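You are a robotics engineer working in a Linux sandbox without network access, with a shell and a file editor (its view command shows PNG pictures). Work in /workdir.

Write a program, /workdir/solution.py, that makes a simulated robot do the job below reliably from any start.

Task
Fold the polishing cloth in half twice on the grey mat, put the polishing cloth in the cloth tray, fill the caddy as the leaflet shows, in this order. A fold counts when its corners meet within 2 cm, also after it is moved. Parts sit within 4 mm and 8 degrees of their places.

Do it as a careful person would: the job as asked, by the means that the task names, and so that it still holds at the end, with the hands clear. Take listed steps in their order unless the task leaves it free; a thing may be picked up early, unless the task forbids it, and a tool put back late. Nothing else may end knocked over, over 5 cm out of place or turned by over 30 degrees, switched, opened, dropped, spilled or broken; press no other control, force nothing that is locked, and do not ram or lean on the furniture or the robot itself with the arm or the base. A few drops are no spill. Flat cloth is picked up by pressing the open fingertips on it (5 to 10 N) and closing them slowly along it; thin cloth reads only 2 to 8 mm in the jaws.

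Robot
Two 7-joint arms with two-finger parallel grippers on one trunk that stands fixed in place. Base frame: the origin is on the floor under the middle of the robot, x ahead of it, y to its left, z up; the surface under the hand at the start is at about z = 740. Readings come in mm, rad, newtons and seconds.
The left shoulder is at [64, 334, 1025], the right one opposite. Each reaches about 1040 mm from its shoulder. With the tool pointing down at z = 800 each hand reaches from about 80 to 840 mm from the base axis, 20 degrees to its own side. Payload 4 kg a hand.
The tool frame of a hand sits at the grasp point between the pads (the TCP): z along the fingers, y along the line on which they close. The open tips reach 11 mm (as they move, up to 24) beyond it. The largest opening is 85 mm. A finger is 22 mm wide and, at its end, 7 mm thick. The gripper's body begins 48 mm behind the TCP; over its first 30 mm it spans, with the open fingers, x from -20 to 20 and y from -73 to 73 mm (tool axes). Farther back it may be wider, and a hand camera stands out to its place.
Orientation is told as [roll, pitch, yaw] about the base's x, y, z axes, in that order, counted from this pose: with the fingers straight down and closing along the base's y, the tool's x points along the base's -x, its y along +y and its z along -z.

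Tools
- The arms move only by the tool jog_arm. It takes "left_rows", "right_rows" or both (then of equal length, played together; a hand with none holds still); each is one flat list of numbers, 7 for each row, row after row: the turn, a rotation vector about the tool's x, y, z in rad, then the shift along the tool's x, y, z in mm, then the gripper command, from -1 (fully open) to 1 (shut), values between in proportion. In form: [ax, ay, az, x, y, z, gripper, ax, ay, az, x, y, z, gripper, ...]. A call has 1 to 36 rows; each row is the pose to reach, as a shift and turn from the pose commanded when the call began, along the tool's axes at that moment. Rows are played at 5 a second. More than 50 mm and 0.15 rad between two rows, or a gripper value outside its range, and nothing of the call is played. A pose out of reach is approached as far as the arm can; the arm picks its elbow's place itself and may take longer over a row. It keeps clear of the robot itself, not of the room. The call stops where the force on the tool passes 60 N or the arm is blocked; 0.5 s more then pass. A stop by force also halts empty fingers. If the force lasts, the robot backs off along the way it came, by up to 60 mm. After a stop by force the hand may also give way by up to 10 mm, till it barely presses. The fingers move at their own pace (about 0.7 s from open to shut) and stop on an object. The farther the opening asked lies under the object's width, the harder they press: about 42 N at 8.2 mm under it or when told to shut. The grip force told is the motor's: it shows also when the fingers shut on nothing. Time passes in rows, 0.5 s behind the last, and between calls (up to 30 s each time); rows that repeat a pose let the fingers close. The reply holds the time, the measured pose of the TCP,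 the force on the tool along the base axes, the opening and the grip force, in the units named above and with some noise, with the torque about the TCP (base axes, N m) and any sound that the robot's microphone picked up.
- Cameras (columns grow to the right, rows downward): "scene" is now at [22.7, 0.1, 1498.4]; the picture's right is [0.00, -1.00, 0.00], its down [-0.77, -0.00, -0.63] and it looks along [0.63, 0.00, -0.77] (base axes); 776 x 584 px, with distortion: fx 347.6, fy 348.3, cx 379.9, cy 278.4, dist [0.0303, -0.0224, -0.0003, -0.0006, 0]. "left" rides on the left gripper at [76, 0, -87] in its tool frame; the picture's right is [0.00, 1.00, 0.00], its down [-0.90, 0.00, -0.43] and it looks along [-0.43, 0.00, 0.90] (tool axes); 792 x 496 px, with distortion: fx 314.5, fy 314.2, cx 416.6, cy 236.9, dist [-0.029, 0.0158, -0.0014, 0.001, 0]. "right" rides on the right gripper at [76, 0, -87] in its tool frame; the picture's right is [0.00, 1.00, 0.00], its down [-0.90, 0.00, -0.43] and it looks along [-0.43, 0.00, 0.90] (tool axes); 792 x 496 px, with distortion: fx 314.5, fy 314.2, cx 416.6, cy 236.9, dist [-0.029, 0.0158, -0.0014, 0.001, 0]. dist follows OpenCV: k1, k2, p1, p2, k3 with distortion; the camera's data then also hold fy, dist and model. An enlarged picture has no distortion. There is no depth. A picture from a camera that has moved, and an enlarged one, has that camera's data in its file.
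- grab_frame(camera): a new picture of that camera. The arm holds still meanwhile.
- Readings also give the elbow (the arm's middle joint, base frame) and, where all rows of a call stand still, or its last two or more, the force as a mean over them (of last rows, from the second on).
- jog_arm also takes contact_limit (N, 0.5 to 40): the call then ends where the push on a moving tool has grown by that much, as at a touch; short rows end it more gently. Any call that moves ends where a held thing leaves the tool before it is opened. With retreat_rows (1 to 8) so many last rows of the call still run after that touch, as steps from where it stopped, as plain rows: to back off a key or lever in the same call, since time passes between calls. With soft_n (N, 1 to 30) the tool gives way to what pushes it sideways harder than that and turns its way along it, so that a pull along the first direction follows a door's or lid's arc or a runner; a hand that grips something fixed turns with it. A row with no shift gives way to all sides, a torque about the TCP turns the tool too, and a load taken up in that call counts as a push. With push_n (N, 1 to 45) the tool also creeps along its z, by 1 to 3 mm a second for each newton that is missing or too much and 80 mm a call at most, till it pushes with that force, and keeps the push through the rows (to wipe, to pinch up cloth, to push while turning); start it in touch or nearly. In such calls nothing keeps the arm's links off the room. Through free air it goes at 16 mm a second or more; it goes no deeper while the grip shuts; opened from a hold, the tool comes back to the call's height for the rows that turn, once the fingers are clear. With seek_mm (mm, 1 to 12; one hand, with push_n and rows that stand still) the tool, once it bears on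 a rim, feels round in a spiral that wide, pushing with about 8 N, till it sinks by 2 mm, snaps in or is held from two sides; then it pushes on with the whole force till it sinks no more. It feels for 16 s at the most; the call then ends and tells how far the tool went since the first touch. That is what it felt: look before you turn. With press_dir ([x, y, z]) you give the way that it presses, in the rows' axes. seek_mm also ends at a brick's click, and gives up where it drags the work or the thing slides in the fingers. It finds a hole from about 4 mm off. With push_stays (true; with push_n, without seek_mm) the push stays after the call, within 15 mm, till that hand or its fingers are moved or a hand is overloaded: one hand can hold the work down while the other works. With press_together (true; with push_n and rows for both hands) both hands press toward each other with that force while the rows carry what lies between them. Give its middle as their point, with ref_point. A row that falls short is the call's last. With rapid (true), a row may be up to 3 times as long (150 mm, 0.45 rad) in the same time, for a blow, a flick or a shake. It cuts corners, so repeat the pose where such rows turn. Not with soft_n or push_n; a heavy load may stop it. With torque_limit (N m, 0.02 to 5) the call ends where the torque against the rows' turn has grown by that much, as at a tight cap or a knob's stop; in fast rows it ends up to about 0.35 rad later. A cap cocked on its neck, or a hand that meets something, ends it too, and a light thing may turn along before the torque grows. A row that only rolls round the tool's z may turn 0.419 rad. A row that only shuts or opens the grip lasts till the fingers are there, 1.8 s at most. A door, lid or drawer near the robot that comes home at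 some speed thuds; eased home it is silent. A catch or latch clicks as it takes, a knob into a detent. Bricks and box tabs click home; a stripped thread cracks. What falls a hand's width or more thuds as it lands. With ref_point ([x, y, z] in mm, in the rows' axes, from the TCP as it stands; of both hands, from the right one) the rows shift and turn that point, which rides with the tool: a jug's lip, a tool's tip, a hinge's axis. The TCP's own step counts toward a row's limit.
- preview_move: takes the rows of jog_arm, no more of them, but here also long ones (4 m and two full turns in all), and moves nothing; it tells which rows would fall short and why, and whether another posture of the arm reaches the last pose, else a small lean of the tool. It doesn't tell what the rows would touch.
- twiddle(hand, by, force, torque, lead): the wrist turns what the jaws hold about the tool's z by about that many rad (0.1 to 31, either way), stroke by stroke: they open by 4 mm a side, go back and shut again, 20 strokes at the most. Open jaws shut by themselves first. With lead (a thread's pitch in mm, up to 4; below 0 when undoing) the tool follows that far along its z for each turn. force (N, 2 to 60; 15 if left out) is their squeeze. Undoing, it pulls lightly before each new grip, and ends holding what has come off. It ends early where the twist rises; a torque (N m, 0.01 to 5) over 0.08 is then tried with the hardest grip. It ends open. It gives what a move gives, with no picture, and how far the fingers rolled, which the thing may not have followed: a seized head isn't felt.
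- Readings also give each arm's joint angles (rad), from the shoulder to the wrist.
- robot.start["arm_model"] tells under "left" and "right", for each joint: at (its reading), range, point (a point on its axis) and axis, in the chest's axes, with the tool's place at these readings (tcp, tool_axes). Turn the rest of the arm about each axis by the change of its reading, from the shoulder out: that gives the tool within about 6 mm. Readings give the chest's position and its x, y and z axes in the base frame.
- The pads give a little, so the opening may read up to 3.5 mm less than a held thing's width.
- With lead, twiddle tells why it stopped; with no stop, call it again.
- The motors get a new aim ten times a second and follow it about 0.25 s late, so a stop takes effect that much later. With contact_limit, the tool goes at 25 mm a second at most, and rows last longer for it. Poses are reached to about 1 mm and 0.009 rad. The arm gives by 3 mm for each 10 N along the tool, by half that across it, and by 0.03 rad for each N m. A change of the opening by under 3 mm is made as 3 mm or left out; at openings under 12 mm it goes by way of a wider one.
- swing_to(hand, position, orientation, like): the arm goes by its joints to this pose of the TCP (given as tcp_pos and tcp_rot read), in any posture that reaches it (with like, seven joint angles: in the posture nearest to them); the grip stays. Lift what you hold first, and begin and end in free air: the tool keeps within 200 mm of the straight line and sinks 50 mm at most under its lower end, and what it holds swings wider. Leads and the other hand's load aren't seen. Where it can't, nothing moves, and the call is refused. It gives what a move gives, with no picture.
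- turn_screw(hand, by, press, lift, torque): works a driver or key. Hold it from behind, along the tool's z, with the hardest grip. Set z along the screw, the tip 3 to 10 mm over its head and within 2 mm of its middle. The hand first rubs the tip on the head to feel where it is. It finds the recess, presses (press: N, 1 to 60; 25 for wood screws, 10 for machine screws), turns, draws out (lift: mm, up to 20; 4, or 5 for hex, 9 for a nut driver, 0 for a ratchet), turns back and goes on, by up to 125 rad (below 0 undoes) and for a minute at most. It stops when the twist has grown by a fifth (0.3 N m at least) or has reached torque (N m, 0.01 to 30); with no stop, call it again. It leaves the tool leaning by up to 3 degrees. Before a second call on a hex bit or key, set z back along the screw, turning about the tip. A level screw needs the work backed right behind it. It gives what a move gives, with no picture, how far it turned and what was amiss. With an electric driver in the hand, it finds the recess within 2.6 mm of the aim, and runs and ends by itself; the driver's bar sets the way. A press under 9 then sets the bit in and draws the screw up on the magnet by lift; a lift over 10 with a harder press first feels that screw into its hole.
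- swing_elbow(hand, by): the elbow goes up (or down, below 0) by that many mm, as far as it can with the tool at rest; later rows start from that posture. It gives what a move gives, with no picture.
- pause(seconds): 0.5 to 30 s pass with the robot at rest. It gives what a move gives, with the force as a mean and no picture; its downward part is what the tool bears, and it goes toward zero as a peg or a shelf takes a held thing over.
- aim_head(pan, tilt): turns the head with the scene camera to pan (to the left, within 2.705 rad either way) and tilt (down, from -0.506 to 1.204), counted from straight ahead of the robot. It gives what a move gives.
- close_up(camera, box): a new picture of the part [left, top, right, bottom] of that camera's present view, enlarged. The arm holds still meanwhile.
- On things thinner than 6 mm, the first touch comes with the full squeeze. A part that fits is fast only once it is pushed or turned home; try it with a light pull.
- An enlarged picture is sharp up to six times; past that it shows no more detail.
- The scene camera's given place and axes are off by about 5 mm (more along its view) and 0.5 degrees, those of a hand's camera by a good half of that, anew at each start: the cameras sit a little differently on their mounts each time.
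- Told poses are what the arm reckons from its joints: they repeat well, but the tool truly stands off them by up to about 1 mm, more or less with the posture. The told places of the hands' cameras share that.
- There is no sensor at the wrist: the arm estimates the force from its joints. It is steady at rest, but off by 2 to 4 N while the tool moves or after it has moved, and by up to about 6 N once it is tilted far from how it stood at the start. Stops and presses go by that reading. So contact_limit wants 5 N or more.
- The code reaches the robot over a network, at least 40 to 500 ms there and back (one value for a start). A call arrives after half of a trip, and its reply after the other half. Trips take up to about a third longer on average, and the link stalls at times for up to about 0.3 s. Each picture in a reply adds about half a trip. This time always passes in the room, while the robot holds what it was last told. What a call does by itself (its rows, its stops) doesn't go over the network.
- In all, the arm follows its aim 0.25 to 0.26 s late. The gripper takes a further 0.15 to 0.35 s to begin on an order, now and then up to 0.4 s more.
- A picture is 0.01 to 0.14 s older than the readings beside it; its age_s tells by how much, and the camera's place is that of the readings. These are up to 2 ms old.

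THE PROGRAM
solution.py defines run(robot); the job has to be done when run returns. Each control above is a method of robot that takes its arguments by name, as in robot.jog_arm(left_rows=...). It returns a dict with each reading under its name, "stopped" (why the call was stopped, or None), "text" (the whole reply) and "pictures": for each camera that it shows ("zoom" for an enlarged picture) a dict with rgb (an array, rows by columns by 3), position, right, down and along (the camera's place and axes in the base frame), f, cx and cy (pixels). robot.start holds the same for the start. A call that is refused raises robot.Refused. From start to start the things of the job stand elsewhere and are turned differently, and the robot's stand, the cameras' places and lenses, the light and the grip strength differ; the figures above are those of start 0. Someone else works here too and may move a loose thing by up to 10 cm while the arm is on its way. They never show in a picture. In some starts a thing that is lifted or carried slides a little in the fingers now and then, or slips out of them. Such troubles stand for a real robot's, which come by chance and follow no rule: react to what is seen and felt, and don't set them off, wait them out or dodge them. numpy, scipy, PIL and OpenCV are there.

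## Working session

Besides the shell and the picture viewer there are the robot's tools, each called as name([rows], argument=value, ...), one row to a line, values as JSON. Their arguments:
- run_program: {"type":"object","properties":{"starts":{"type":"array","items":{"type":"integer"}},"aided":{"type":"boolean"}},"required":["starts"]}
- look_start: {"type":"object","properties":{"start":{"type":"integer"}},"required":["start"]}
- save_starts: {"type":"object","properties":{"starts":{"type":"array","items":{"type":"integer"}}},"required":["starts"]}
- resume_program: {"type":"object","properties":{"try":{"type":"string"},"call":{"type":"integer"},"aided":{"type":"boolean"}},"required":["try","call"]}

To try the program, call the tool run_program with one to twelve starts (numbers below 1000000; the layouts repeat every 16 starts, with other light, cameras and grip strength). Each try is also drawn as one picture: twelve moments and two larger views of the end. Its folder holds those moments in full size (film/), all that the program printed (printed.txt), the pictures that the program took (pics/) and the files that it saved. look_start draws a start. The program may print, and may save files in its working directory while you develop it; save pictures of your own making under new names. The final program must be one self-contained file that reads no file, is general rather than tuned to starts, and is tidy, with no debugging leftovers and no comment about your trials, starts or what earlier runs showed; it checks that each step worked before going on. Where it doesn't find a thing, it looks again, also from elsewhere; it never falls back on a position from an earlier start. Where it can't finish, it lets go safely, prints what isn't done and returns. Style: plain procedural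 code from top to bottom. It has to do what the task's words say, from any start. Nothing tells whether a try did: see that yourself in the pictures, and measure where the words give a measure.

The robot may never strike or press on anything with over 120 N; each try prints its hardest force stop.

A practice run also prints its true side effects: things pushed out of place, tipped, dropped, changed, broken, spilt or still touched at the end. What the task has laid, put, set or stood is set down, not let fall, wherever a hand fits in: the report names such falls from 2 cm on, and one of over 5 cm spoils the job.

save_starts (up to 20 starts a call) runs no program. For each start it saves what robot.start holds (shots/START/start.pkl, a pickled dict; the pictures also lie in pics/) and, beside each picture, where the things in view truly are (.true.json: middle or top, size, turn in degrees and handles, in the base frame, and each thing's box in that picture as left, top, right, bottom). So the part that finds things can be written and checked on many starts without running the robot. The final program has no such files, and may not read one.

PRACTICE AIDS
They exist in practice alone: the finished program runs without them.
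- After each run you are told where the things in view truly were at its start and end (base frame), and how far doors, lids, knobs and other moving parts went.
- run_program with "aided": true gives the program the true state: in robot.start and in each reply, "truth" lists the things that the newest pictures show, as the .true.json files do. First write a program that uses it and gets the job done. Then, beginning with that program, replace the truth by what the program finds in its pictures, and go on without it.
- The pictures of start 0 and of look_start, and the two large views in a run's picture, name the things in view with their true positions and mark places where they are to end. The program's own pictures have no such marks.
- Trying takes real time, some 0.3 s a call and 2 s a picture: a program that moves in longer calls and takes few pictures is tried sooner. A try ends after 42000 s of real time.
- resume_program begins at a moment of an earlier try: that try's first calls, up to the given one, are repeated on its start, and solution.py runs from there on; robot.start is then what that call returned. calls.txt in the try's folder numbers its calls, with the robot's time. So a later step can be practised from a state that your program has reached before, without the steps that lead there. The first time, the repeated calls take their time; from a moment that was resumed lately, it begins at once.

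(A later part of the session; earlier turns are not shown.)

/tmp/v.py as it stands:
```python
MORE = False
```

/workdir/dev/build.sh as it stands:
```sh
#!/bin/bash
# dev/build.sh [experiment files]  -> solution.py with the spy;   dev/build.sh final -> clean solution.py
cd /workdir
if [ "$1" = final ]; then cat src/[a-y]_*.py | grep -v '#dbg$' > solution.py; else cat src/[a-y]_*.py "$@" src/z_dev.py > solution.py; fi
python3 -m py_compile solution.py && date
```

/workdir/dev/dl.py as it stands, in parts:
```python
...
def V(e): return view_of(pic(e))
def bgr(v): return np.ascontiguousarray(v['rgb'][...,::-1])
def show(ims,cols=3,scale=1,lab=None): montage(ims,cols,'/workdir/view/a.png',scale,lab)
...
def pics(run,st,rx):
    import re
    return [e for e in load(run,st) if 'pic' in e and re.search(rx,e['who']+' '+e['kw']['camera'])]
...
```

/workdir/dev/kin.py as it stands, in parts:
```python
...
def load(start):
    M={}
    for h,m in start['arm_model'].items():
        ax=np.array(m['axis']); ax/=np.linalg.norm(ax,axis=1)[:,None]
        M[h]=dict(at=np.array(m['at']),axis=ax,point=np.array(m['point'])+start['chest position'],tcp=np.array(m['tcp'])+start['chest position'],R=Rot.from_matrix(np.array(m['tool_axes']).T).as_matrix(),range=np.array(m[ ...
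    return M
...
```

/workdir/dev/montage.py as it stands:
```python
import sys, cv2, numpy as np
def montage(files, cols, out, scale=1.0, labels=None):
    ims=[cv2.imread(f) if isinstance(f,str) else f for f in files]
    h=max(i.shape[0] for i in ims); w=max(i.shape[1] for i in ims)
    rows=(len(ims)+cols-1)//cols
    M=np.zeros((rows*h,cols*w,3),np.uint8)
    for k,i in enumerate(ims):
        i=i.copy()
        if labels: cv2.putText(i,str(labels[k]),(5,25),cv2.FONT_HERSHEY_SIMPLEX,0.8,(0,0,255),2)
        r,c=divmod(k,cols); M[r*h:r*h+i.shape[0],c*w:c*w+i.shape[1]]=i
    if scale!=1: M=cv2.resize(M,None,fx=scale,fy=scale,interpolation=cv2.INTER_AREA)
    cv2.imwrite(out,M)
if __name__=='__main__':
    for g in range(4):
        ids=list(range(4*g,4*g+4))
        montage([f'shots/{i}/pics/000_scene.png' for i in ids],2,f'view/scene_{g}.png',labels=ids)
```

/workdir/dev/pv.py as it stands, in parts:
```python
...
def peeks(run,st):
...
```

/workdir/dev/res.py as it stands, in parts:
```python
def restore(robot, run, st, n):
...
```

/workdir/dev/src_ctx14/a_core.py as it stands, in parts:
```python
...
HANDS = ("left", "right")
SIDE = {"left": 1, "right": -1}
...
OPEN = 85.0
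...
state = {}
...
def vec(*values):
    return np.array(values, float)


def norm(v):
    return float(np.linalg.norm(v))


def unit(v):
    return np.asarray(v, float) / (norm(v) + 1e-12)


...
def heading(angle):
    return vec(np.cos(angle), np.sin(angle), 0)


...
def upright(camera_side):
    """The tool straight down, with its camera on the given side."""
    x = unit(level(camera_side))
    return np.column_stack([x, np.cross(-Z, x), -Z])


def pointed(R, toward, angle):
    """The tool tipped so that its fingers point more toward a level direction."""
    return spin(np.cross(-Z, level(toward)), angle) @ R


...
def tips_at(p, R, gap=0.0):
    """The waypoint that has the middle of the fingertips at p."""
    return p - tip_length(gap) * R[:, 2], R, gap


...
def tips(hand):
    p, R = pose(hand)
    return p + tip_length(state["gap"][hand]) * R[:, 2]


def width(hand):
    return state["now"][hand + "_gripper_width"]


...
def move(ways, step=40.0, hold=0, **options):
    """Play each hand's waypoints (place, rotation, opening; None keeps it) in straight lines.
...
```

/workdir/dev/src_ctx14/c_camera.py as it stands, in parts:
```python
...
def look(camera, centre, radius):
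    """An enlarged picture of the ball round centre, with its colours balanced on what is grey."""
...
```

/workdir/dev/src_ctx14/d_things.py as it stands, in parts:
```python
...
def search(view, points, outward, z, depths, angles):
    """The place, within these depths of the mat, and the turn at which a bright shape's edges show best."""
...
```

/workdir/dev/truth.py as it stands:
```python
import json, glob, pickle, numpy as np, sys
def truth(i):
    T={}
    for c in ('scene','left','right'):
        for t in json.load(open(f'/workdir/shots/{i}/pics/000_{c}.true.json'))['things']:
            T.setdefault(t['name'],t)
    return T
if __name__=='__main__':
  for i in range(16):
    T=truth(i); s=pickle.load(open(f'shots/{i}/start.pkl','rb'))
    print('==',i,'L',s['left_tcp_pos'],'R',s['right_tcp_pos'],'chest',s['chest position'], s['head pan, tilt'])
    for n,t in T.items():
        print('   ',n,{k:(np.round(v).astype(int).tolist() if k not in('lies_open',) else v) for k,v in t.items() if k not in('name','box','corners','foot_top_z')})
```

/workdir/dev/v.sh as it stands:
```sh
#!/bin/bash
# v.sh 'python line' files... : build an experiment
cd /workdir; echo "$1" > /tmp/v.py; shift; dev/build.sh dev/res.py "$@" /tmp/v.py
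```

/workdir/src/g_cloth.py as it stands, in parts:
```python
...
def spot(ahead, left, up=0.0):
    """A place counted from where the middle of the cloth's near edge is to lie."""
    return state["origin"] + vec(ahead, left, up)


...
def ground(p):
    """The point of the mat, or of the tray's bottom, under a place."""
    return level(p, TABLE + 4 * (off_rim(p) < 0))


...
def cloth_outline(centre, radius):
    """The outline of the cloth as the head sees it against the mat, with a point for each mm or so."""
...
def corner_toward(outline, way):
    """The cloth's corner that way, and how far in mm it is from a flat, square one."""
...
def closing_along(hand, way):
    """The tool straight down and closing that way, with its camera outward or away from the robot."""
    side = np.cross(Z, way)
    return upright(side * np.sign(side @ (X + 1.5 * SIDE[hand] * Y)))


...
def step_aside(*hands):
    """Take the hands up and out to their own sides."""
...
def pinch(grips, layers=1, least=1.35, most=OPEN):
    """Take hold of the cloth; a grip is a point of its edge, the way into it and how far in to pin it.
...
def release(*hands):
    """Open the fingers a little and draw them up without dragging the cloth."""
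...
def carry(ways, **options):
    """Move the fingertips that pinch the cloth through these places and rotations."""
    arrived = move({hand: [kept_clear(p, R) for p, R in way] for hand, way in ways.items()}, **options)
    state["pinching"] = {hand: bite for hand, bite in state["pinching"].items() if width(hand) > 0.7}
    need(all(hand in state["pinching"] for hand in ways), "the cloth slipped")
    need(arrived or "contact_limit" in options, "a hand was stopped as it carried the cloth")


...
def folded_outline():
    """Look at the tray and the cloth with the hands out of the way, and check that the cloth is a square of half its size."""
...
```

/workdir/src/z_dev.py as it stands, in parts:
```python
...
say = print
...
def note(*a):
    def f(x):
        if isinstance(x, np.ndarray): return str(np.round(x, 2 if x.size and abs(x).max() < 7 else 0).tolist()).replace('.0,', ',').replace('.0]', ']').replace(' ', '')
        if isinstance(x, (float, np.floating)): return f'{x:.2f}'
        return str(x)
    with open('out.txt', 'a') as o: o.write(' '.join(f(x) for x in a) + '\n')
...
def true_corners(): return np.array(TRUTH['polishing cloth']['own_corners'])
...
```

```bash
cd /workdir && cat dev/tray.py dev/pv.py dev/tops.py; grep -n "^def " src/c_camera.py src/e_paths.py src/d_things.py src/f_parts.py; sed -n '/^def look/,/^def /p' src/c_camera.py
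```

```text
import sys; a=sys.argv[1:]; sys.argv=sys.argv[:1]
exec(open('/workdir/dev/cz.py').read().split("if __name__")[0])
ims=[];lab=[]
for s in a:
    run,st=s.split(':'); P=pics(run,int(st),'cloth_outline<folded_outline')
    P=[e for e in P if np.array(tr(e)['polishing cloth']['own_corners'])[:,2].min()>743.5]
    e=P[0]; k=np.array(tr(e)['polishing cloth']['own_corners']); c=k.mean(0)+vec(75,65,0)
    ims.append(top(e,half=(105,105),res=0.6,c=c)); lab.append(s)
show(ims,4,1,lab)
# pv.py RUN ST:N,ST:N.. | all  [filter expr] : peek pictures with truth (dots) and estimates (crosses)
exec(open('/workdir/dev/dl.py').read())
import pickle
def peeks(run,st):
    out=[]; L={e['n']:e for e in load(run,st) if 'pic' in e}
    try: f=open(f'/workdir/runs/{run}_start{st}/peeks.pkl','rb')
    except FileNotFoundError: return []
    while True:
        try: s=pickle.load(f)
        except EOFError: break
        P=[L[n] for n in sorted(L) if n<=s['n'] and L[n]['kw'].get('camera')==s['hand']][-2:]
        s.update(st=st,run=run,pics=[(g['pic'],g['fix'][s['hand']]) for g in P]); out.append(s)
    return out
def views_of(s): return [develop(corrected(view_of(dict(p,rgb=cv2.imdecode(p['rgb'],1))),f)) for p,f in s['pics']]
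def draw(s,v,r=45):
    im=bgr(v).copy(); px=lambda p: tuple(int(x) for x in project(v,p))
    for i,k in enumerate(s['k']): cv2.circle(im,px(k),4,(0,0,255) if i==s['want'][0] else (255,0,0) if i==s['want'][1] else (0,160,0),-1)
    cv2.drawMarker(im,px(s['top']),(0,0,255),1,18,2); cv2.drawMarker(im,px(s['low']),(255,0,0),1,18,2)
    return im[:,100:692]
if __name__=='__main__' and len(sys.argv)>2:
    run=sys.argv[1]; S=[]
    if sys.argv[2]=='all': S=[s for st in starts(run) for s in peeks(run,st) if eval(sys.argv[3])]
    else:
        for a in sys.argv[2].split(','):
            st,n=a.split(':'); S+=[s for s in peeks(run,int(st)) if s['n']==int(n.rstrip('lr')) and (n[-1].isdigit() or s['hand'][0]==n[-1])]
    show([draw(s,v) for s in S for v in views_of(s)],cols=4,scale=0.62,lab=[f"{s['st']}:{s['n']}{s['hand'][0]}" for s in S for _ in (0,1)])
# tops.py RUN REGEX starts.. : rectified head pictures (last match each unless REGEX ends with *)
import sys; a=sys.argv[1:]; sys.argv=sys.argv[:1]
exec(open('/workdir/dev/cz.py').read().split("if __name__")[0])
import pickle
ims=[];lab=[]
for st in a[2:] or starts(a[0]):
    for rx in a[1].split(','):
        P=pics(a[0],int(st),rx)
        if not P: continue
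        e=P[-1]; o=pickle.loads(e['state'])['origin']
        if 'flap' in rx: ims.append(top(e,half=(105,105),res=0.6,c=o+vec(65,-80,0)))
        else: ims.append(top(e,half=(125,190),res=0.85,c=o+vec(70,0,0)))
        lab.append(f"{st} #{e['n']}")
show(ims,4 if 'flap' in a[1] and ',' not in a[1] else 3,1,lab)
src/c_camera.py:5:def view_of(picture):
src/c_camera.py:11:def project(view, points):
src/c_camera.py:16:def unproject(view, pixels, z):
src/c_camera.py:23:def sample(view, image, points):
src/c_camera.py:28:def grid(xs, ys, z):
src/c_camera.py:32:def corrected(view, fix):
src/c_camera.py:38:def look(camera, centre, radius):
src/c_camera.py:53:def develop(view):
src/c_camera.py:62:def evidence(view, colour):
src/c_camera.py:70:def blobs(mask, bridge=1):
src/c_camera.py:78:def best_fit(score, guess, steps):
src/c_camera.py:89:def contrast(view, image, points, outward, reach):
src/c_camera.py:96:def calibrate_hand_camera(hand):
src/e_paths.py:5:def hand_spheres(gap):
src/e_paths.py:14:def part_spheres(name, foot, axis):
src/e_paths.py:20:def caddy_spheres(middle, angle):
src/e_paths.py:25:def hole(name):
src/e_paths.py:31:def obstacles(*without):
src/e_paths.py:44:def distance(spheres, others):
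src/e_paths.py:48:def elbow_room(hand, p, R):
src/e_paths.py:54:def clearance(hand, p, R, gap, others, load=None, spare=0.08):
src/e_paths.py:67:def open_air(hand, p, R, height):
src/e_paths.py:75:def go(hand, p, R, gap, others, load):
src/e_paths.py:101:def travel(hand, p, R, gap, carried=None):
src/e_paths.py:118:def park(hand, carried=None):
src/d_things.py:5:def axes_along(axis):
src/d_things.py:11:def rings(profile):
src/d_things.py:16:def rounded(half_x, half_y, radius, z):
src/d_things.py:23:def matcher(view, colour, pieces, pixels, margin, area=np.inf, floor=0.0):
src/d_things.py:51:def part_matcher(view, name, pixels, scale, **limits):
src/d_things.py:57:def lying(name, x, y, angle):
src/d_things.py:64:def on_mat(p, margin=0.0):
src/d_things.py:71:def over_caddy(p, margin):
src/d_things.py:76:def find_part(view, name):
src/d_things.py:107:def search(view, points, outward, z, depths, angles):
src/d_things.py:126:def caddy_edges():
src/d_things.py:135:def fit_caddy(view, middle, angle):
src/d_things.py:150:def find_caddy(view):
src/d_things.py:162:def find_tray(view):
src/d_things.py:175:def find_bounds(view, tray):
src/f_parts.py:5:def is_seated(view, name):
src/f_parts.py:19:def look_down(p, radius=300):
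src/f_parts.py:25:def survey():
src/f_parts.py:58:def grip_poses(name, foot, axis, lean, flip, depth=0.0):
src/f_parts.py:71:def best_pose(poses, gap, others, near, rise):
src/f_parts.py:81:def plan_grip(name, goal_axis, goal_foot):
src/f_parts.py:106:def holds(name):
src/f_parts.py:110:def take(name, goal_axis, goal_foot):
src/f_parts.py:149:def check_grip(views):
src/f_parts.py:176:def holding_pose(R, goal_foot):
src/f_parts.py:184:def let_go():
src/f_parts.py:193:def bring_over_hole(name, grip):
src/f_parts.py:215:def feel_for_hole(name, home, R, touches):
src/f_parts.py:240:def insert(name, grip):
src/f_parts.py:250:def free_spots(name, allowed):
src/f_parts.py:262:def set_down(name, p, R):
src/f_parts.py:271:def best_goal(name, goals):
src/f_parts.py:276:def shift_part(name, foot, axis):
src/f_parts.py:284:def fill_hole(name):
src/f_parts.py:298:def shift_caddy(shifts):
def look(camera, centre, radius):
    """An enlarged picture of the ball round centre, with its colours balanced on what is grey."""
    whole = state["cameras"][camera]
    if camera != "scene":
        p, R = pose(camera)
        whole = dict(whole, place=p + R @ whole["place"], axes=whole["axes"] @ R.T)
    size = vec(*whole["rgb"].shape[1::-1])
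    reach = radius * whole["f"] / max((centre - whole["place"]) @ whole["axes"][2], 1)
    half = size / 2 * np.clip(2 * reach / size[1], 1 / 6, 1)
    middle = np.clip(project(whole, centre), half, size - half)
    box = [int(v) for v in (*(middle - half), *(middle + half))]
    picture = state["robot"].close_up(camera=camera, box=box)["pictures"]["zoom"]
    return develop(corrected(view_of(picture), state["fix"][camera]))


def develop(view):
```

```bash
cd /workdir && cat > dev/r11.py <<'E'

CASES = {1381: ('042', 144), 1377: ('042', 145), 1380: ('042', 150), 1382: ('042', 166)}
def begin(robot):
    st = int(re.search(r'start(\d+)', os.getcwd()).group(1)); run, n = CASES[st]
    restore(robot, run, st, n); P = []
    with open(f'/workdir/runs/{run}_start{st}/peeks.pkl', 'rb') as f:
        while True:
            try: P.append(pickle.load(f))
            except EOFError: break
    P = [p for p in P if p['n'] <= n]
    l, r = ([p for p in P if p['layers'] == 2 and p['side'] == s][-1] for s in (1, -1))
    state['L'] = [r['want'][1], r['want'][0], l['want'][0], l['want'][1]]; state['want'] = {1: l['want'], -1: r['want']}
    return st, l, r
def L(name):
    k = true_corners()[state['L']]; note('L', name, k[1:] - k[0], round(cdist(k, k).max(), 1), 'L0', k[0] - state['origin'])
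    say(name, np.round(k[1:] - k[0]).astype(int).tolist(), round(cdist(k, k).max(), 1))
def side_pose(hand, centre, angle=2.75, out=160, up=70, tip=0.7):
    outward = heading(angle * SIDE[hand]); R = pointed(upright(outward), -outward, tip)
    move({hand: (centre + out * outward + up * Z - R @ state["cameras"][hand]["place"], R, OPEN)}, step=48, hold=1)
def experiment(robot):
    begin(robot)
    outline = folded_outline(); k0 = true_corners()[state['L'][0]]; c = k0 + vec(5, 85, 8)
    side_pose('right', c); look('right', c, 70); L('before')
    far, near = (corner_toward(outline, Y + side * X)[0] for side in (1, -1))
    crease = outline[np.argmin(np.linalg.norm(outline - (far + near) / 2 + 5 * X, axis=1))]
    pinch({"left": (crease, np.cross(unit(far - near), Z), 28)}, layers=3)
    look('right', c, 70); L('pinched')
    left = heading(state["tray turn"] + np.pi / 2)
    R, end = pointed(closing_along("left", left), -left, 0.5), state["tray"] + 67 * left
    way = [tips("left") + vec(20, 10, 30), end - 190 * left + 70 * Z, end - 60 * left + 70 * Z, end + 20 * Z]
    carry({"left": [(p, R) for p in way[:2]]}, step=25, hold=1)
    look('right', c + vec(40, 50, 10), 110); L('lifted')
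    carry({"left": [(p, R) for p in way[2:]]}, step=25, hold=1)
    look('scene', state['tray'], 130); L('landed')
    release("left"); step_aside(*HANDS)
    look('scene', state['tray'], 130); L('released')
    c = true_corners()[state['L'][0]] + vec(5, 85, 8)
    side_pose('left', c, up=85); look('left', c, 70)
E
dev/build.sh dev/res.py dev/r11.py
```

```text
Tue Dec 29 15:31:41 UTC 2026
```

resume_program(try="042_start1381", call=144, aided=true)

```text
start 1381: the program ran to its end; ended at 328 s after 19 calls; force stops 0; side effects: none; picture: runs/044_start1381/film.png
truly, at the start (base frame, mm): polishing cloth middle [625.0, -4.0, 758.0], its own corners [[704.0, 17.0, 750.0], [672.0, -60.0, 741.0], [512.0, -16.0, 741.0], [623.0, 120.0, 741.0]], 24% lying open; grey mat top [748.0, -35.0, 740.0], turned -90.0 degrees; tray top [618.0, 300.0, 744.0], turned -90.0 degrees; four-hole caddy middle [684.0, -239.0, 754.0], turned -132.0 degrees; cleaner bottle middle [594.0, -427.0, 796.0], turned -114.0 degrees; dust blower middle [781.0, -407.0, 804.0], turned -48.0 degrees; swab tube middle [467.0, -383.0, 782.0], turned 51.0 degrees; lens brush middle [528.0, -268.0, 748.0], turned 121.0 degrees
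truly, at the end (base frame, mm): polishing cloth middle [613.0, 311.0, 749.0], its own corners [[550.0, 232.0, 758.0], [542.0, 238.0, 752.0], [541.0, 235.0, 745.0], [549.0, 242.0, 757.0]], 25% lying open; grey mat top [748.0, -35.0, 740.0], turned -90.0 degrees; tray top [618.0, 300.0, 744.0], turned -90.0 degrees; four-hole caddy middle [684.0, -307.0, 754.0], turned -132.0 degrees; cleaner bottle middle [594.0, -427.0, 796.0], turned -114.0 degrees; dust blower middle [781.0, -407.0, 804.0], turned -48.0 degrees; swab tube middle [467.0, -383.0, 782.0], turned 51.0 degrees; lens brush middle [480.0, -256.0, 748.0], turned 0.0 degrees; cloth tray middle [618.0, 300.0, 751.0], turned -90.0 degrees; scrap tray middle [688.0, 530.0, 754.0], turned -90.0 degrees; new thumb stick middle [645.0, 712.0, 766.0], turned -90.0 degrees; controller faceplate middle [648.0, 735.0, 761.0], turned -90.0 degrees; game controller middle [624.0, 735.0, 751.0], turned -90.0 degrees; new thumb stick middle [645.0, 758.0, 766.0], turned -90.0 degrees
before [[0, 0, 7], [6, -8, 14], [3, -5, 14]] 17.2
pinched [[0, 0, 7], [5, -8, 14], [3, -4, 14]] 16.9
lifted [[1, 1, 7], [8, -6, 14], [9, 4, 12]] 17.2
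landed [[1, 3, 8], [9, -3, 13], [8, 8, 12]] 16.5
~~~~~~~~~~~~~~~~~~~~~~~~^^^^^^^^^^^^
  File "solution.py", line 1948, in experiment
    release("left"); step_aside(*HANDS)
                     ~~~~~~~~~~^^^^^^^^
  File "solution.py", line 1229, in step_aside
    need(move(ways, step=48), "a hand was stopped on its way")
         ~~~~^^^^^^^^^^^^^^^
  File "solution.py", line 175, in move
    need(count, "the right elbow would come too near the wall")
    ~~~~^^^^^^^^^^^^^^^^^^^^^^^^^^^^^^^^^^^^^^^^^^^^^^^^^^^^^^^
  File "solution.py", line 66, in need
    raise Failed(trouble)
<run_path>.Failed: the right elbow would come too near the wall
```

resume_program(try="042_start1377", call=145, aided=true)

```text
start 1377: the program ran to its end; ended at 322 s after 21 calls; force stops 0; side effects: none; picture: runs/045_start1377/film.png
truly, at the start (base frame, mm): polishing cloth middle [484.0, -39.0, 759.0], its own corners [[577.0, -45.0, 747.0], [541.0, -118.0, 747.0], [396.0, -44.0, 741.0], [453.0, 78.0, 741.0]], 27% lying open; grey mat top [648.0, -35.0, 740.0], turned -90.0 degrees; tray top [518.0, 300.0, 744.0], turned -90.0 degrees; four-hole caddy middle [572.0, -216.0, 754.0], turned -157.0 degrees; cleaner bottle middle [709.0, -330.0, 796.0], turned 71.0 degrees; dust blower middle [333.0, -321.0, 804.0], turned 41.0 degrees; swab tube middle [501.0, -363.0, 782.0], turned 31.0 degrees; lens brush middle [415.0, -286.0, 748.0], turned 94.0 degrees; cloth tray middle [518.0, 300.0, 751.0], turned -90.0 degrees
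truly, at the end (base frame, mm): polishing cloth middle [518.0, 301.0, 749.0], its own corners [[457.0, 219.0, 760.0], [445.0, 224.0, 752.0], [445.0, 224.0, 745.0], [451.0, 239.0, 753.0]], 26% lying open; grey mat top [648.0, -35.0, 740.0], turned -90.0 degrees; tray top [518.0, 300.0, 744.0], turned -90.0 degrees; four-hole caddy middle [572.0, -326.0, 754.0], turned -157.0 degrees; cleaner bottle middle [709.0, -330.0, 796.0], turned 71.0 degrees; dust blower middle [333.0, -321.0, 804.0], turned 41.0 degrees; swab tube middle [501.0, -363.0, 782.0], turned 31.0 degrees; lens brush middle [384.0, -255.0, 748.0], turned -1.0 degrees; cloth tray middle [518.0, 300.0, 751.0], turned -90.0 degrees; scrap tray middle [588.0, 530.0, 754.0], turned -90.0 degrees; new thumb stick middle [545.0, 712.0, 766.0], turned -90.0 degrees; game controller middle [524.0, 735.0, 751.0], turned -90.0 degrees; controller faceplate middle [548.0, 735.0, 761.0], turned -90.0 degrees
before [[-6, 4, 7], [3, -4, 11], [-2, 4, 11]] 12.7
pinched [[-6, 3, 7], [4, -5, 11], [-2, 2, 12]] 13.4
lifted [[-3, 2, 7], [7, -5, 14], [8, 10, 9]] 16.4
landed [[0, 0, 7], [12, -5, 15], [6, 15, 8]] 22.0
released [[0, 0, 7], [12, -5, 15], [6, 15, 8]] 22.0
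```

```bash
cd /workdir; ls -ld --time-style=full-iso runs/04[4-9]*/out.txt; grep -h '^L \|^W \|Error\|FAILED' runs/04[4-9]*/out.txt
```

```text
-rw-r--r-- 1 agent agent 3027 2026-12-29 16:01:47.690617748 +0000 runs/044_start1381/out.txt
-rw-r--r-- 1 agent agent 2483 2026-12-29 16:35:24.038527196 +0000 runs/045_start1377/out.txt
L before [[0,0,7],[6,-8,14],[3,-5,14]] 17.20 L0 [-8,-158,1]
W 3 10.40
L pinched [[0,0,7],[5,-8,14],[3,-4,14]] 16.90 L0 [-8,-158,1]
L lifted [[1,1,7],[8,-6,14],[9,4,12]] 17.20 L0 [80,110,1]
L landed [[1,3,8],[9,-3,13],[8,8,12]] 16.50 L0 [88,258,5]
L before [[-6,4,7],[3,-4,11],[-2,4,11]] 12.70 L0 [-1,-152,1]
W 3 12.10
L pinched [[-6,3,7],[4,-5,11],[-2,2,12]] 13.40 L0 [-1,-152,1]
L lifted [[-3,2,7],[7,-5,14],[8,10,9]] 16.40 L0 [43,100,1]
L landed [[0,0,7],[12,-5,15],[6,15,8]] 22.00 L0 [50,246,5]
L released [[0,0,7],[12,-5,15],[6,15,8]] 22.00 L0 [50,246,5]
```

```bash
cd /workdir && cat > dev/sv.py <<'E'
# sv.py RUN:ST.. REGEX scale cols : pictures of experiments (hand views turned upright)
import sys; a=sys.argv[1:]; sys.argv=sys.argv[:1]
exec(open('/workdir/dev/dl.py').read())
ims=[];lab=[]
for s in a[0].split(','):
    run,st=s.split(':')
    for e in pics(run,int(st),a[1]):
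        v=V(e); im=bgr(v)
        if v['axes'][1][2]>0: im=np.ascontiguousarray(im[::-1,::-1])
        ims.append(im); lab.append(f"{s} #{e['n']}")
show(ims,int(a[3]),float(a[2]),lab)
E
python3 dev/sv.py 044:1381,045:1377 '^experiment (right|left)' 0.62 3
```

```text
(no output)
```

View /workdir/view/a.png

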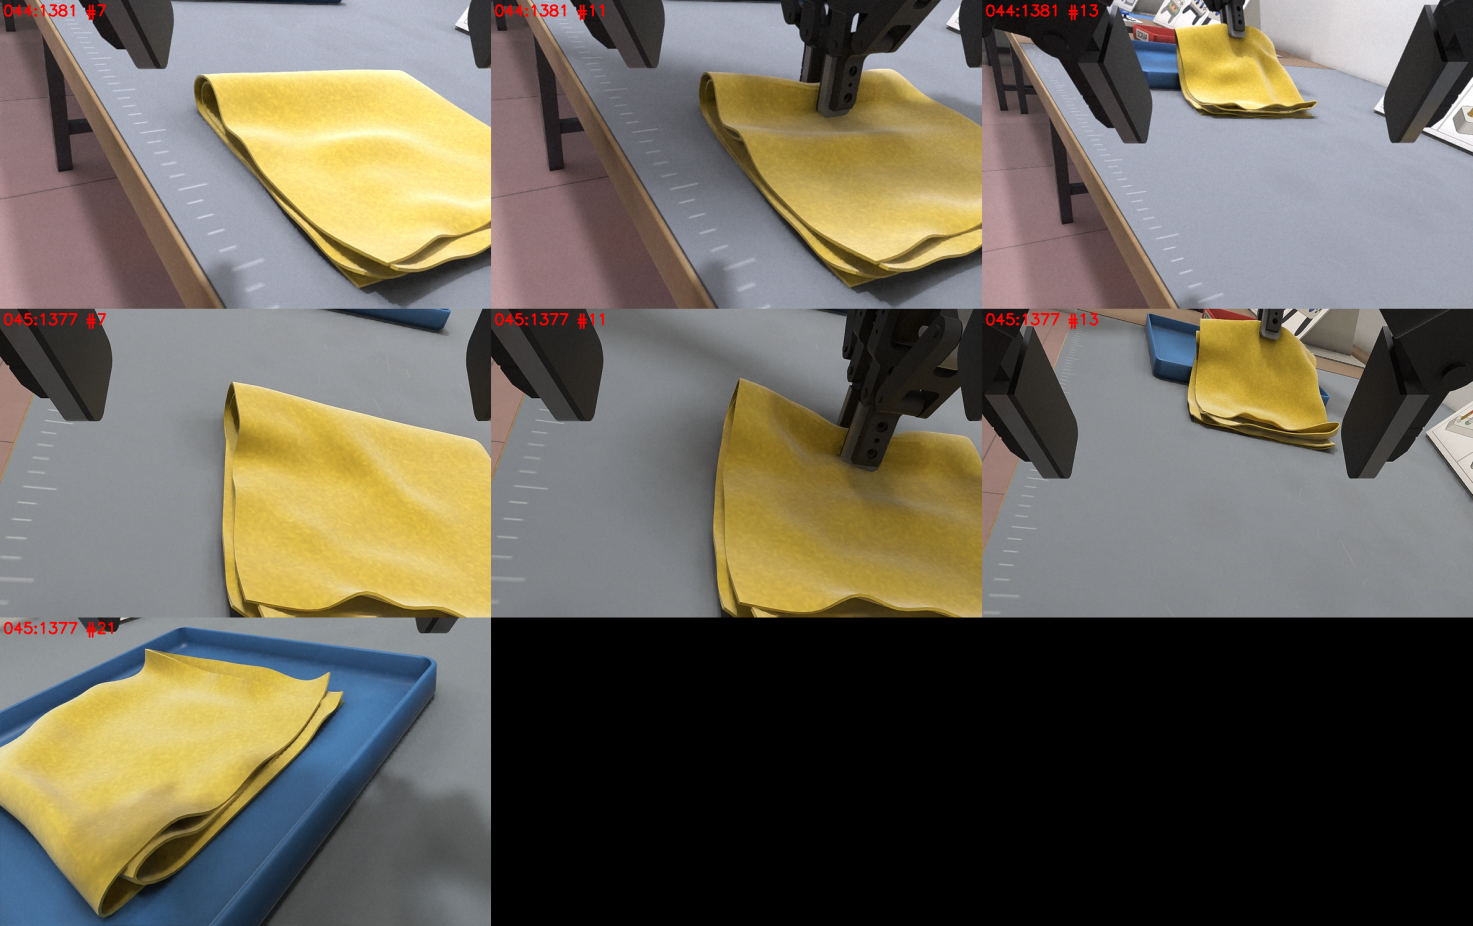

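```bash
cd /workdir && python3 - <<'E'
s=open('dev/r11.py').read().split('def experiment')[0]
s=s.replace("say(name, np.round(k[1:] - k[0]).astype(int).tolist(), round(cdist(k, k).max(), 1))","say(name, np.round(k[1:] - k[0]).astype(int).tolist(), round(cdist(k, k).max(), 1), 'K', round((k[1] + k[2] - k[3] - k[0])[1]))")
open('dev/rb.py','w').write(s)
E
cat > dev/r12.py <<'E'

def scoop(hand, edge, inward, bite, outer, inner, last=0, spare=14):
    R0, gap = closing_along(hand, inward), bite + spare
    def at(opening, height=0):
        tilt = min((inner - outer) / (opening + 7), 0.35)
        return tips_at(ground(edge) + (bite - opening / 2) * inward + (height + outer + (opening / 2 + 7) * tilt) * Z, pointed(R0, inward, tilt), opening)
    move({hand: [at(gap, 100), at(gap, 30)]}, step=48)
    move({hand: at(gap)}, step=6, hold=1, contact_limit=22); f = state['now'][hand + '_wrist_force'][2]
    move({hand: [at(opening) for opening in np.linspace(gap, last, 8)[1:]]}, hold=2)
    say('F', f, state['now'][hand + '_wrist_force'][2], 'W', width(hand), 'z', tips(hand)[2].round(1)); state['pinching'][hand] = bite
def experiment(robot):
    begin(robot)
    outline = folded_outline()
    far, near = (corner_toward(outline, Y + side * X)[0] for side in (1, -1))
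    crease = outline[np.argmin(np.linalg.norm(outline - (far + near) / 2 + NEAR * X, axis=1))]
    scoop("left", crease, np.cross(unit(far - near), Z), *ARGS)
    left = heading(state["tray turn"] + np.pi / 2)
    R, end = pointed(closing_along("left", left), -left, 0.5), state["tray"] + 67 * left
    way = [tips("left") + vec(20, 10, 30), end - 190 * left + 70 * Z, end - 60 * left + 70 * Z, end + 20 * Z]
    carry({"left": [(p, R) for p in way]}, step=25, hold=1); say('W', width('left'))
    release("left")
    look('scene', state['tray'], 130); L('released')
    c = true_corners()[state['L'][0]] + vec(5, 85, 8)
    side_pose('left', c, up=85); look('left', c, 70)
E
dev/v.sh "NEAR, ARGS = 5, (28, -2.8, 2.0)" dev/rb.py dev/r12.py
```

```text
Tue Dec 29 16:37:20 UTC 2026
```

resume_program(try="042_start1377", call=145, aided=true)

```text
start 1377: the program ran to its end; ended at 312 s after 14 calls; force stops 0; side effects: none; picture: runs/046_start1377/film.png
truly, at the start (base frame, mm): polishing cloth middle [484.0, -39.0, 759.0], its own corners [[577.0, -45.0, 747.0], [541.0, -118.0, 747.0], [396.0, -44.0, 741.0], [453.0, 78.0, 741.0]], 27% lying open; grey mat top [648.0, -35.0, 740.0], turned -90.0 degrees; tray top [518.0, 300.0, 744.0], turned -90.0 degrees; four-hole caddy middle [572.0, -216.0, 754.0], turned -157.0 degrees; cleaner bottle middle [709.0, -330.0, 796.0], turned 71.0 degrees; dust blower middle [333.0, -321.0, 804.0], turned 41.0 degrees; swab tube middle [501.0, -363.0, 782.0], turned 31.0 degrees; lens brush middle [415.0, -286.0, 748.0], turned 94.0 degrees; cloth tray middle [518.0, 300.0, 751.0], turned -90.0 degrees
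truly, at the end (base frame, mm): polishing cloth middle [518.0, 300.0, 749.0], its own corners [[457.0, 218.0, 760.0], [446.0, 223.0, 752.0], [446.0, 222.0, 745.0], [450.0, 238.0, 753.0]], 26% lying open; grey mat top [648.0, -35.0, 740.0], turned -90.0 degrees; tray top [518.0, 300.0, 744.0], turned -90.0 degrees; four-hole caddy middle [572.0, -326.0, 754.0], turned -157.0 degrees; cleaner bottle middle [709.0, -330.0, 796.0], turned 71.0 degrees; dust blower middle [333.0, -321.0, 804.0], turned 41.0 degrees; swab tube middle [501.0, -363.0, 782.0], turned 31.0 degrees; lens brush middle [384.0, -255.0, 748.0], turned -1.0 degrees; cloth tray middle [518.0, 300.0, 751.0], turned -90.0 degrees; scrap tray middle [588.0, 530.0, 754.0], turned -90.0 degrees; new thumb stick middle [545.0, 712.0, 766.0], turned -90.0 degrees; game controller middle [524.0, 735.0, 751.0], turned -90.0 degrees; controller faceplate middle [548.0, 735.0, 761.0], turned -90.0 degrees; new thumb stick middle [545.0, 758.0, 766.0], turned -90.0 degrees
F 4.0 7.6 W 11.2 z 743.9
W 10.8
released [[0, 1, 7], [11, -4, 15], [4, 16, 8]] 22.3 K -19
```

```bash
cd /workdir && dev/v.sh "NEAR, ARGS = 5, (38, -2.8, 2.0)" dev/rb.py dev/r12.py
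```

```text
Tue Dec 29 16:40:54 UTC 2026
```

resume_program(try="042_start1377", call=145, aided=true)

```text
start 1377: the program ran to its end; ended at 313 s after 14 calls; force stops 0; side effects: none; picture: runs/047_start1377/film.png
truly, at the start (base frame, mm): polishing cloth middle [484.0, -39.0, 759.0], its own corners [[577.0, -45.0, 747.0], [541.0, -118.0, 747.0], [396.0, -44.0, 741.0], [453.0, 78.0, 741.0]], 27% lying open; grey mat top [648.0, -35.0, 740.0], turned -90.0 degrees; tray top [518.0, 300.0, 744.0], turned -90.0 degrees; four-hole caddy middle [572.0, -216.0, 754.0], turned -157.0 degrees; cleaner bottle middle [709.0, -330.0, 796.0], turned 71.0 degrees; dust blower middle [333.0, -321.0, 804.0], turned 41.0 degrees; swab tube middle [501.0, -363.0, 782.0], turned 31.0 degrees; lens brush middle [415.0, -286.0, 748.0], turned 94.0 degrees; cloth tray middle [518.0, 300.0, 751.0], turned -90.0 degrees
truly, at the end (base frame, mm): polishing cloth middle [509.0, 317.0, 749.0], its own corners [[439.0, 259.0, 755.0], [423.0, 249.0, 751.0], [424.0, 241.0, 745.0], [438.0, 266.0, 754.0]], 27% lying open; grey mat top [648.0, -35.0, 740.0], turned -90.0 degrees; tray top [518.0, 300.0, 744.0], turned -90.0 degrees; four-hole caddy middle [572.0, -326.0, 754.0], turned -157.0 degrees; cleaner bottle middle [709.0, -330.0, 796.0], turned 71.0 degrees; dust blower middle [333.0, -321.0, 804.0], turned 41.0 degrees; swab tube middle [501.0, -363.0, 782.0], turned 31.0 degrees; lens brush middle [384.0, -255.0, 748.0], turned -1.0 degrees; cloth tray middle [518.0, 300.0, 751.0], turned -90.0 degrees; scrap tray middle [588.0, 530.0, 754.0], turned -90.0 degrees; new thumb stick middle [545.0, 712.0, 766.0], turned -90.0 degrees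; game controller middle [524.0, 735.0, 751.0], turned -90.0 degrees; controller faceplate middle [548.0, 735.0, 761.0], turned -90.0 degrees; new thumb stick middle [545.0, 758.0, 766.0], turned -90.0 degrees
F 2.7 6.5 W 7.3 z 743.2
W 3.5
released [[-1, 8, 6], [15, 18, 10], [14, 25, 9]] 30.0 K 1
```

```bash
cd /workdir
python3 dev/sv.py 046:1377,047:1377 '^experiment (scene|left)' 0.62 2
```

```text
(no output)
```

View /workdir/view/a.png

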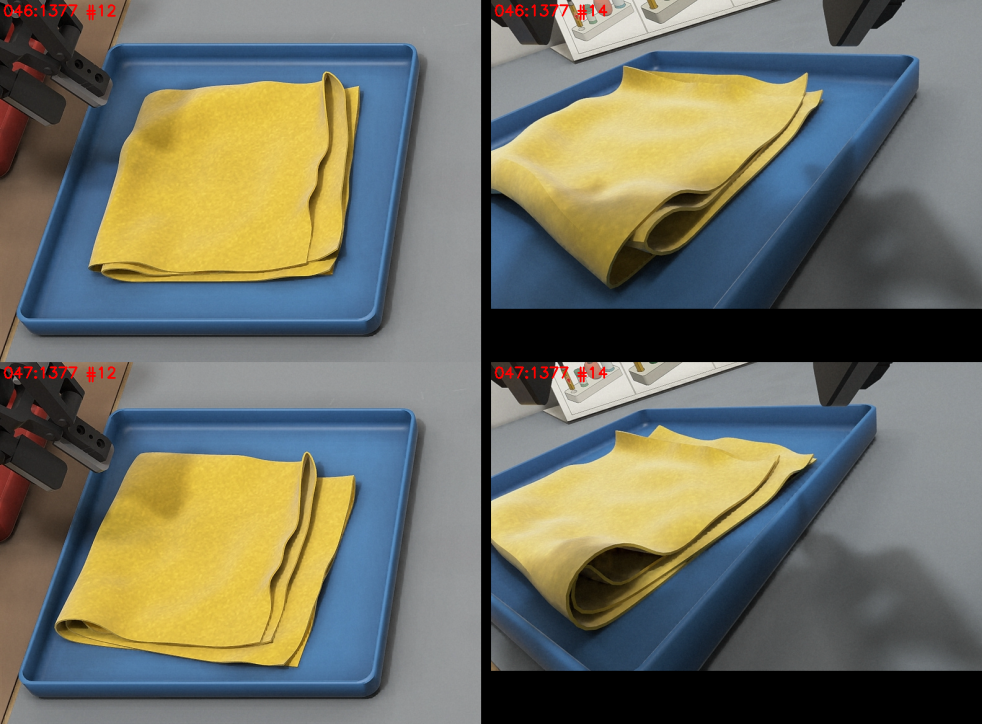

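```bash
cd /workdir && python3 - <<'E'
s=open('dev/r12.py').read()
open('dev/rb.py','a').write(s.split('def experiment')[0])
open('dev/r12.py','w').write('\ndef experiment'+s.split('def experiment')[1])
E
cat > dev/r13.py <<'E'

def experiment(robot):
    begin(robot); step_aside(*HANDS); move({"left": (spot(-20, 520, 220),)})
    c = ground(true_corners()[state['L'][0]]); d = unit(X + Y)
    scoop("right", c, d, *ARGS)
    look('right', tips('right'), 70); L('pinched')
    R = pointed(closing_along('right', d), d, 0.5)
    end = state['tray'] - 62 * d * 1.414
    carry({'right': [(c + 60 * d + 70 * Z, R), (c + 130 * d + 170 * Z, R), (c + 170 * d + 265 * Z, R)]}, step=30, hold=3); say('W', width('right'))
    look('scene', tips('right') - 100 * Z, 170); L('hung')
    R = pointed(closing_along('right', d), d, 0.7)
    carry({'right': [(end + 185 * d + 265 * Z, R), (end + 185 * d + 215 * Z, R), (end + 110 * d + 140 * Z, R), (end + 35 * d + 55 * Z, R), (end + 18 * Z, R)]}, step=30, hold=1)
    look('scene', state['tray'], 150); L('landed')
    release('right'); step_aside('right')
    look('scene', state['tray'], 130); L('released')
    c = true_corners()[state['L'][0]] + vec(5, 35, 8)
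    side_pose('left', c, up=85); look('left', c, 60)
E
dev/v.sh "ARGS = (42, -2.8, 1.5)" dev/rb.py dev/r13.py
```

```text
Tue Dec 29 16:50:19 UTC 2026
```

resume_program(try="042_start1377", call=145, aided=true)

```text
start 1377: the program ran to its end; ended at 318 s after 17 calls; force stops 0; side effects: none; picture: runs/048_start1377/film.png
truly, at the start (base frame, mm): polishing cloth middle [484.0, -39.0, 759.0], its own corners [[577.0, -45.0, 747.0], [541.0, -118.0, 747.0], [396.0, -44.0, 741.0], [453.0, 78.0, 741.0]], 27% lying open; grey mat top [648.0, -35.0, 740.0], turned -90.0 degrees; tray top [518.0, 300.0, 744.0], turned -90.0 degrees; four-hole caddy middle [572.0, -216.0, 754.0], turned -157.0 degrees; cleaner bottle middle [709.0, -330.0, 796.0], turned 71.0 degrees; dust blower middle [333.0, -321.0, 804.0], turned 41.0 degrees; swab tube middle [501.0, -363.0, 782.0], turned 31.0 degrees; lens brush middle [415.0, -286.0, 748.0], turned 94.0 degrees; cloth tray middle [518.0, 300.0, 751.0], turned -90.0 degrees
truly, at the end (base frame, mm): polishing cloth middle [513.0, 282.0, 759.0], its own corners [[436.0, 223.0, 767.0], [439.0, 231.0, 752.0], [444.0, 233.0, 745.0], [427.0, 232.0, 770.0]], 21% lying open; grey mat top [648.0, -35.0, 740.0], turned -90.0 degrees; tray top [518.0, 300.0, 744.0], turned -90.0 degrees; four-hole caddy middle [572.0, -326.0, 754.0], turned -157.0 degrees; cleaner bottle middle [709.0, -330.0, 796.0], turned 71.0 degrees; dust blower middle [333.0, -321.0, 804.0], turned 41.0 degrees; swab tube middle [501.0, -363.0, 782.0], turned 31.0 degrees; lens brush middle [384.0, -255.0, 748.0], turned -1.0 degrees; cloth tray middle [518.0, 300.0, 751.0], turned -90.0 degrees; scrap tray middle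 [588.0, 530.0, 754.0], turned -90.0 degrees; new thumb stick middle [545.0, 712.0, 766.0], turned -90.0 degrees; game controller middle [524.0, 735.0, 751.0], turned -90.0 degrees; controller faceplate middle [548.0, 735.0, 761.0], turned -90.0 degrees
F 5.8 10.8 W 4.4 z 743.0
pinched [[-9, 4, 12], [-8, -4, 25], [-15, 0, 36]] 39.0 K 0
W 4.0
hung [[-11, 3, 11], [-11, -6, 24], [-19, -4, 35]] 40.0 K 1
landed [[-13, 1, 10], [-15, -10, 21], [-24, -9, 31]] 40.2 K 0
released [[-5, -2, 7], [-8, -10, 22], [-17, -1, 25]] 30.2 K -11
```

```bash
cd /workdir; python3 dev/sv.py 048:1377 '^experiment (scene|left|right)' 0.62 3
```

```text
(no output)
```

View /workdir/view/a.png

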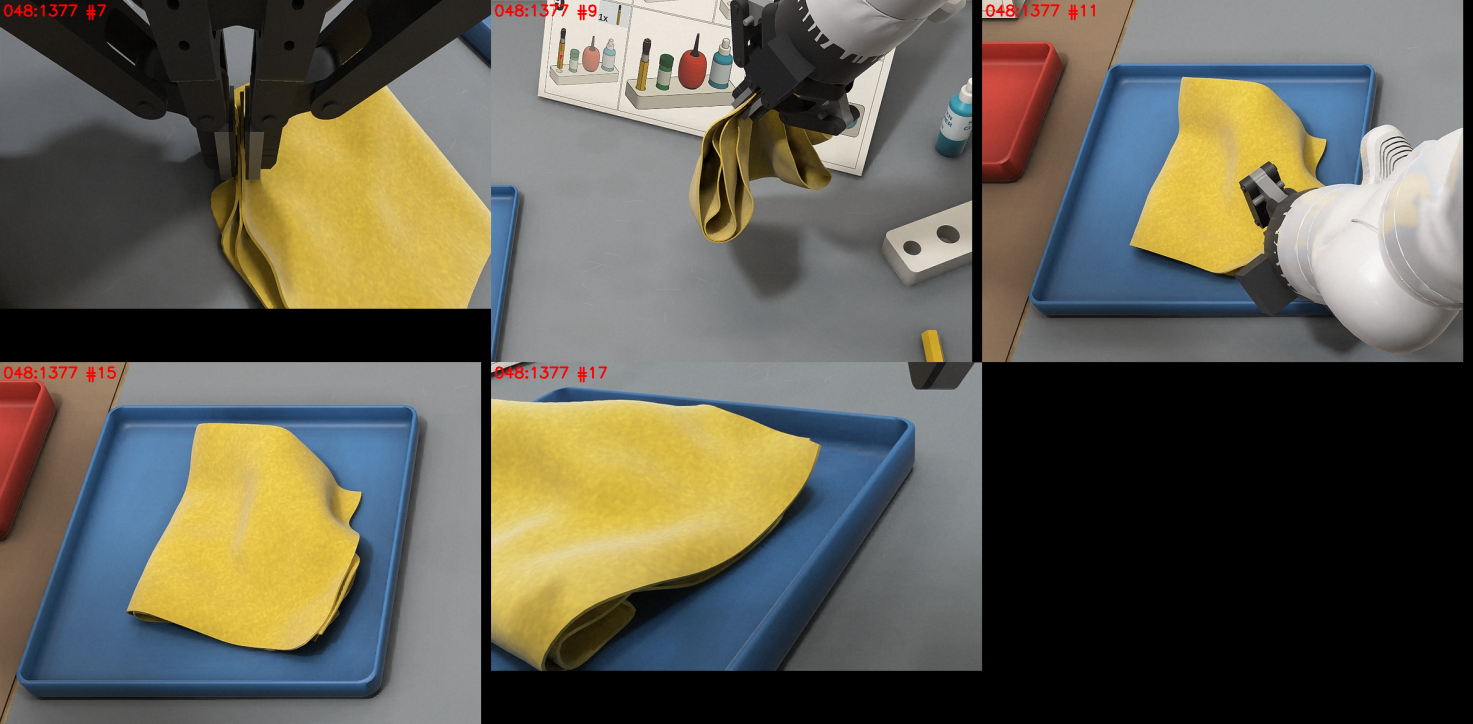

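```bash
cd /workdir; python3 dev/tf.py 028 039; grep -n "layers=3\|layers=4" dev/j1.py dev/j2.py dev/src_ctx11/*.py dev/src_ctx12/*.py dev/src_ctx14/*.py | cut -c1-220; for r in 026 027; do for d in runs/${r}_*; do echo $d; grep '^K \(twice\|tray\|fold2\|settle\|stow\|in\)\|^W [34]' $d/out.txt | cut -c1-130 | tail -4; done; done | head -90
```

```text
1344 W2 ['4.90', '9.50'] W3 ['3.00'] pre [-4  3 -1] lag [ 7 14 20] dx [1 0 2] rubs [-1 -2 -5] [ 0  0 -3] [ 0 -1 -3]
1345 W2 ['3.10', '4.30'] W3 ['5.90'] pre [-7  3  1] lag [ 4 -2  8] dx [1 6 5] rubs [-3 -3 -5]
1346 W2 ['10.90', '3.10'] W3 ['7.50'] pre [-12  15   5] lag [ 7 13 22] dx [ -3  -8 -16] rubs [  0  -7 -23]
1348 W2 ['3.30', '3.70'] W3 ['3.30'] pre [-10   6   7] lag [11 23 24] dx [ 1 -6 -5] rubs [  0  -2 -12] [-3 -4 -8] [ 0 -3 -1]
1349 W2 ['3.60', '3.60'] W3 ['2.70'] pre [ 1 17 -6] lag [-2 -6 10] dx [2 0 3] rubs [ 0  0 -1]
1352 W2 ['6.40', '5.30'] W3 ['2.80'] pre [-1  3  5] lag [ 3 27 30] dx [ 1 -1  5] rubs [  0 -10 -14] [ 0 -4 -8] [ 0  0 -3]
1355 W2 ['3.70', '4.10'] W3 ['5.40'] pre [-5  1 -4] lag [ 2 -5 -1] dx [1 4 8] rubs [0 2 5]
1357 W2 ['6.10', '5.10'] W3 ['6.50'] pre [-4  4  5] lag [ 6 20 21] dx [1 4 3] rubs [0 0 0] [ 0  0 -1] [0 0 0] [0 0 0] [ 0 -1  0]
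1358 W2 ['12.10', '11.70'] W3 ['10.80'] pre [-7 10  1] lag [ 3  1 20] dx [-2 -1 -9] rubs [  0  -8 -17] [-4 -6 -5]
1360 W2 ['7.10', '11.50', '3.70'] W3 ['6.50'] pre [  7 -17 -11] lag [-3  6 16] dx [ 3 11 13] rubs [ 0 -1 -3] [ 0  0 -3]
1362 W2 ['9.10', '3.10'] W3 ['3.10'] pre [ 14 -24  -5] lag [-1 20 27] dx [3 4 4] rubs [ -5 -26 -41] [ 2 12 21] [-1 -3 -9]
1363 W2 ['5.00', '10.80', '3.20'] W3 ['5.80'] pre [ 17  -8 -12] lag [ 2  5 12] dx [ 3 12 13] rubs [-5 -5 -8] [0 0 0] [0 0 1] [0 0 3]
1365 W2 ['2.70', '4.50'] W3 ['3.30'] pre [ 4 15 19] lag [-2  6 13] dx [ 2  7 -2] rubs [  2 -17 -25] [ 1 -3 -1]
1366 W2 ['6.50', '3.60'] W3 ['10.90'] pre [-1 -3  0] lag [-1 -1 17] dx [-1  0 -5] rubs [  0  -6 -23]
1367 W2 ['3.60', '2.80'] W3 ['3.60'] pre [4 2 0] lag [-1  2 24] dx [ 2 10 -5] rubs [  1  -6 -24]
1370 W2 ['3.10', '9.30', '7.10'] W3 ['8.40'] pre [ 1 -7 -8] lag [ 2  3 32] dx [ 3  7 -7] rubs [ -9 -16 -46] [ 1 13 21] [ -1  -5 -10]
1373 W2 ['3.30', '3.30'] W3 ['11.20'] pre [  2   1 -13] lag [-3 -6  6] dx [ 3  2 -4] rubs [0 2 3]
1375 W2 ['6.60', '3.10'] W3 ['4.90'] pre [ 10 -15  -8] lag [12 13 12] dx [ 8 14 14] rubs [-2 -3 -5]
dev/src_ctx11/g_cloth.py:459:    need(pinch({"left": (crease, inward, bite)}, layers=3), "the fingers missed the folded cloth")
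dev/src_ctx12/g_cloth.py:605:    pinch({"left": (crease, np.cross(unit(far - near), Z), 28)}, layers=3)
dev/src_ctx14/g_cloth.py:632:    pinch({"left": (crease, np.cross(unit(far - near), Z), 28)}, layers=3)
runs/026_start1056
W 3 11.50
runs/026_start1057
W 3 6.00
runs/026_start1058
runs/026_start1060
W 3 4.80
runs/026_start1062
runs/026_start1064
W 3 3.20
runs/026_start1065
runs/026_start1066
W 3 10.30
runs/026_start1067
W 3 9.20
runs/026_start1069
W 3 10.30
runs/026_start1070
W 3 6.00
runs/026_start1071
W 3 10.80
runs/027_start1157
runs/027_start1171
W 3 3.60
runs/027_start1193
W 3 10.90
runs/027_start1204
runs/027_start1224
W 3 9.40
runs/027_start1244
runs/027_start1255
runs/027_start1275
runs/027_start1293
W 3 11.10
runs/027_start1310
W 3 12.10
runs/027_start1327
W 3 3.00
runs/027_start1334
W 3 8.30
```

```bash
cd /workdir && cat > dev/r12.py <<'E'

def experiment(robot):
    begin(robot); move({'left': (spot(-20, 480, 200), upright(X))})
    outline = cloth_outline(spot(80, 0), 200)
    far, near = (corner_toward(outline, Y + side * X)[0] for side in (1, -1))
    crease = outline[np.argmin(np.linalg.norm(outline - (far + near) / 2 + NEAR * X, axis=1))]
    scoop("left", crease, np.cross(unit(far - near), Z), *ARGS)
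    left = heading(state["tray turn"] + np.pi / 2)
    R, end = pointed(closing_along("left", left), -left, TILT), state["tray"] + 67 * left - (NEAR - 5) * X
    pull = unit(80 * left - (NEAR - 5) * X)
    way = [tips("left") + vec(10, 20, 30), end - 190 * left - 60 * pull[0] * X + UP * Z, end - 60 * pull + UP * Z * 0.8, end + 20 * Z]
    carry({"left": [(p, R) for p in way]}, step=25, hold=1); say('W', width('left'))
    release("left"); move({'left': (spot(60, 500, 200),)})
    look('scene', state['tray'], 130); L('released')
E
dev/v.sh "NEAR, TILT, UP, ARGS = -40, 0.5, 85, (28, -2.8, 1.0)" dev/rb.py dev/r12.py
```

```text
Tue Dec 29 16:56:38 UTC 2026
```

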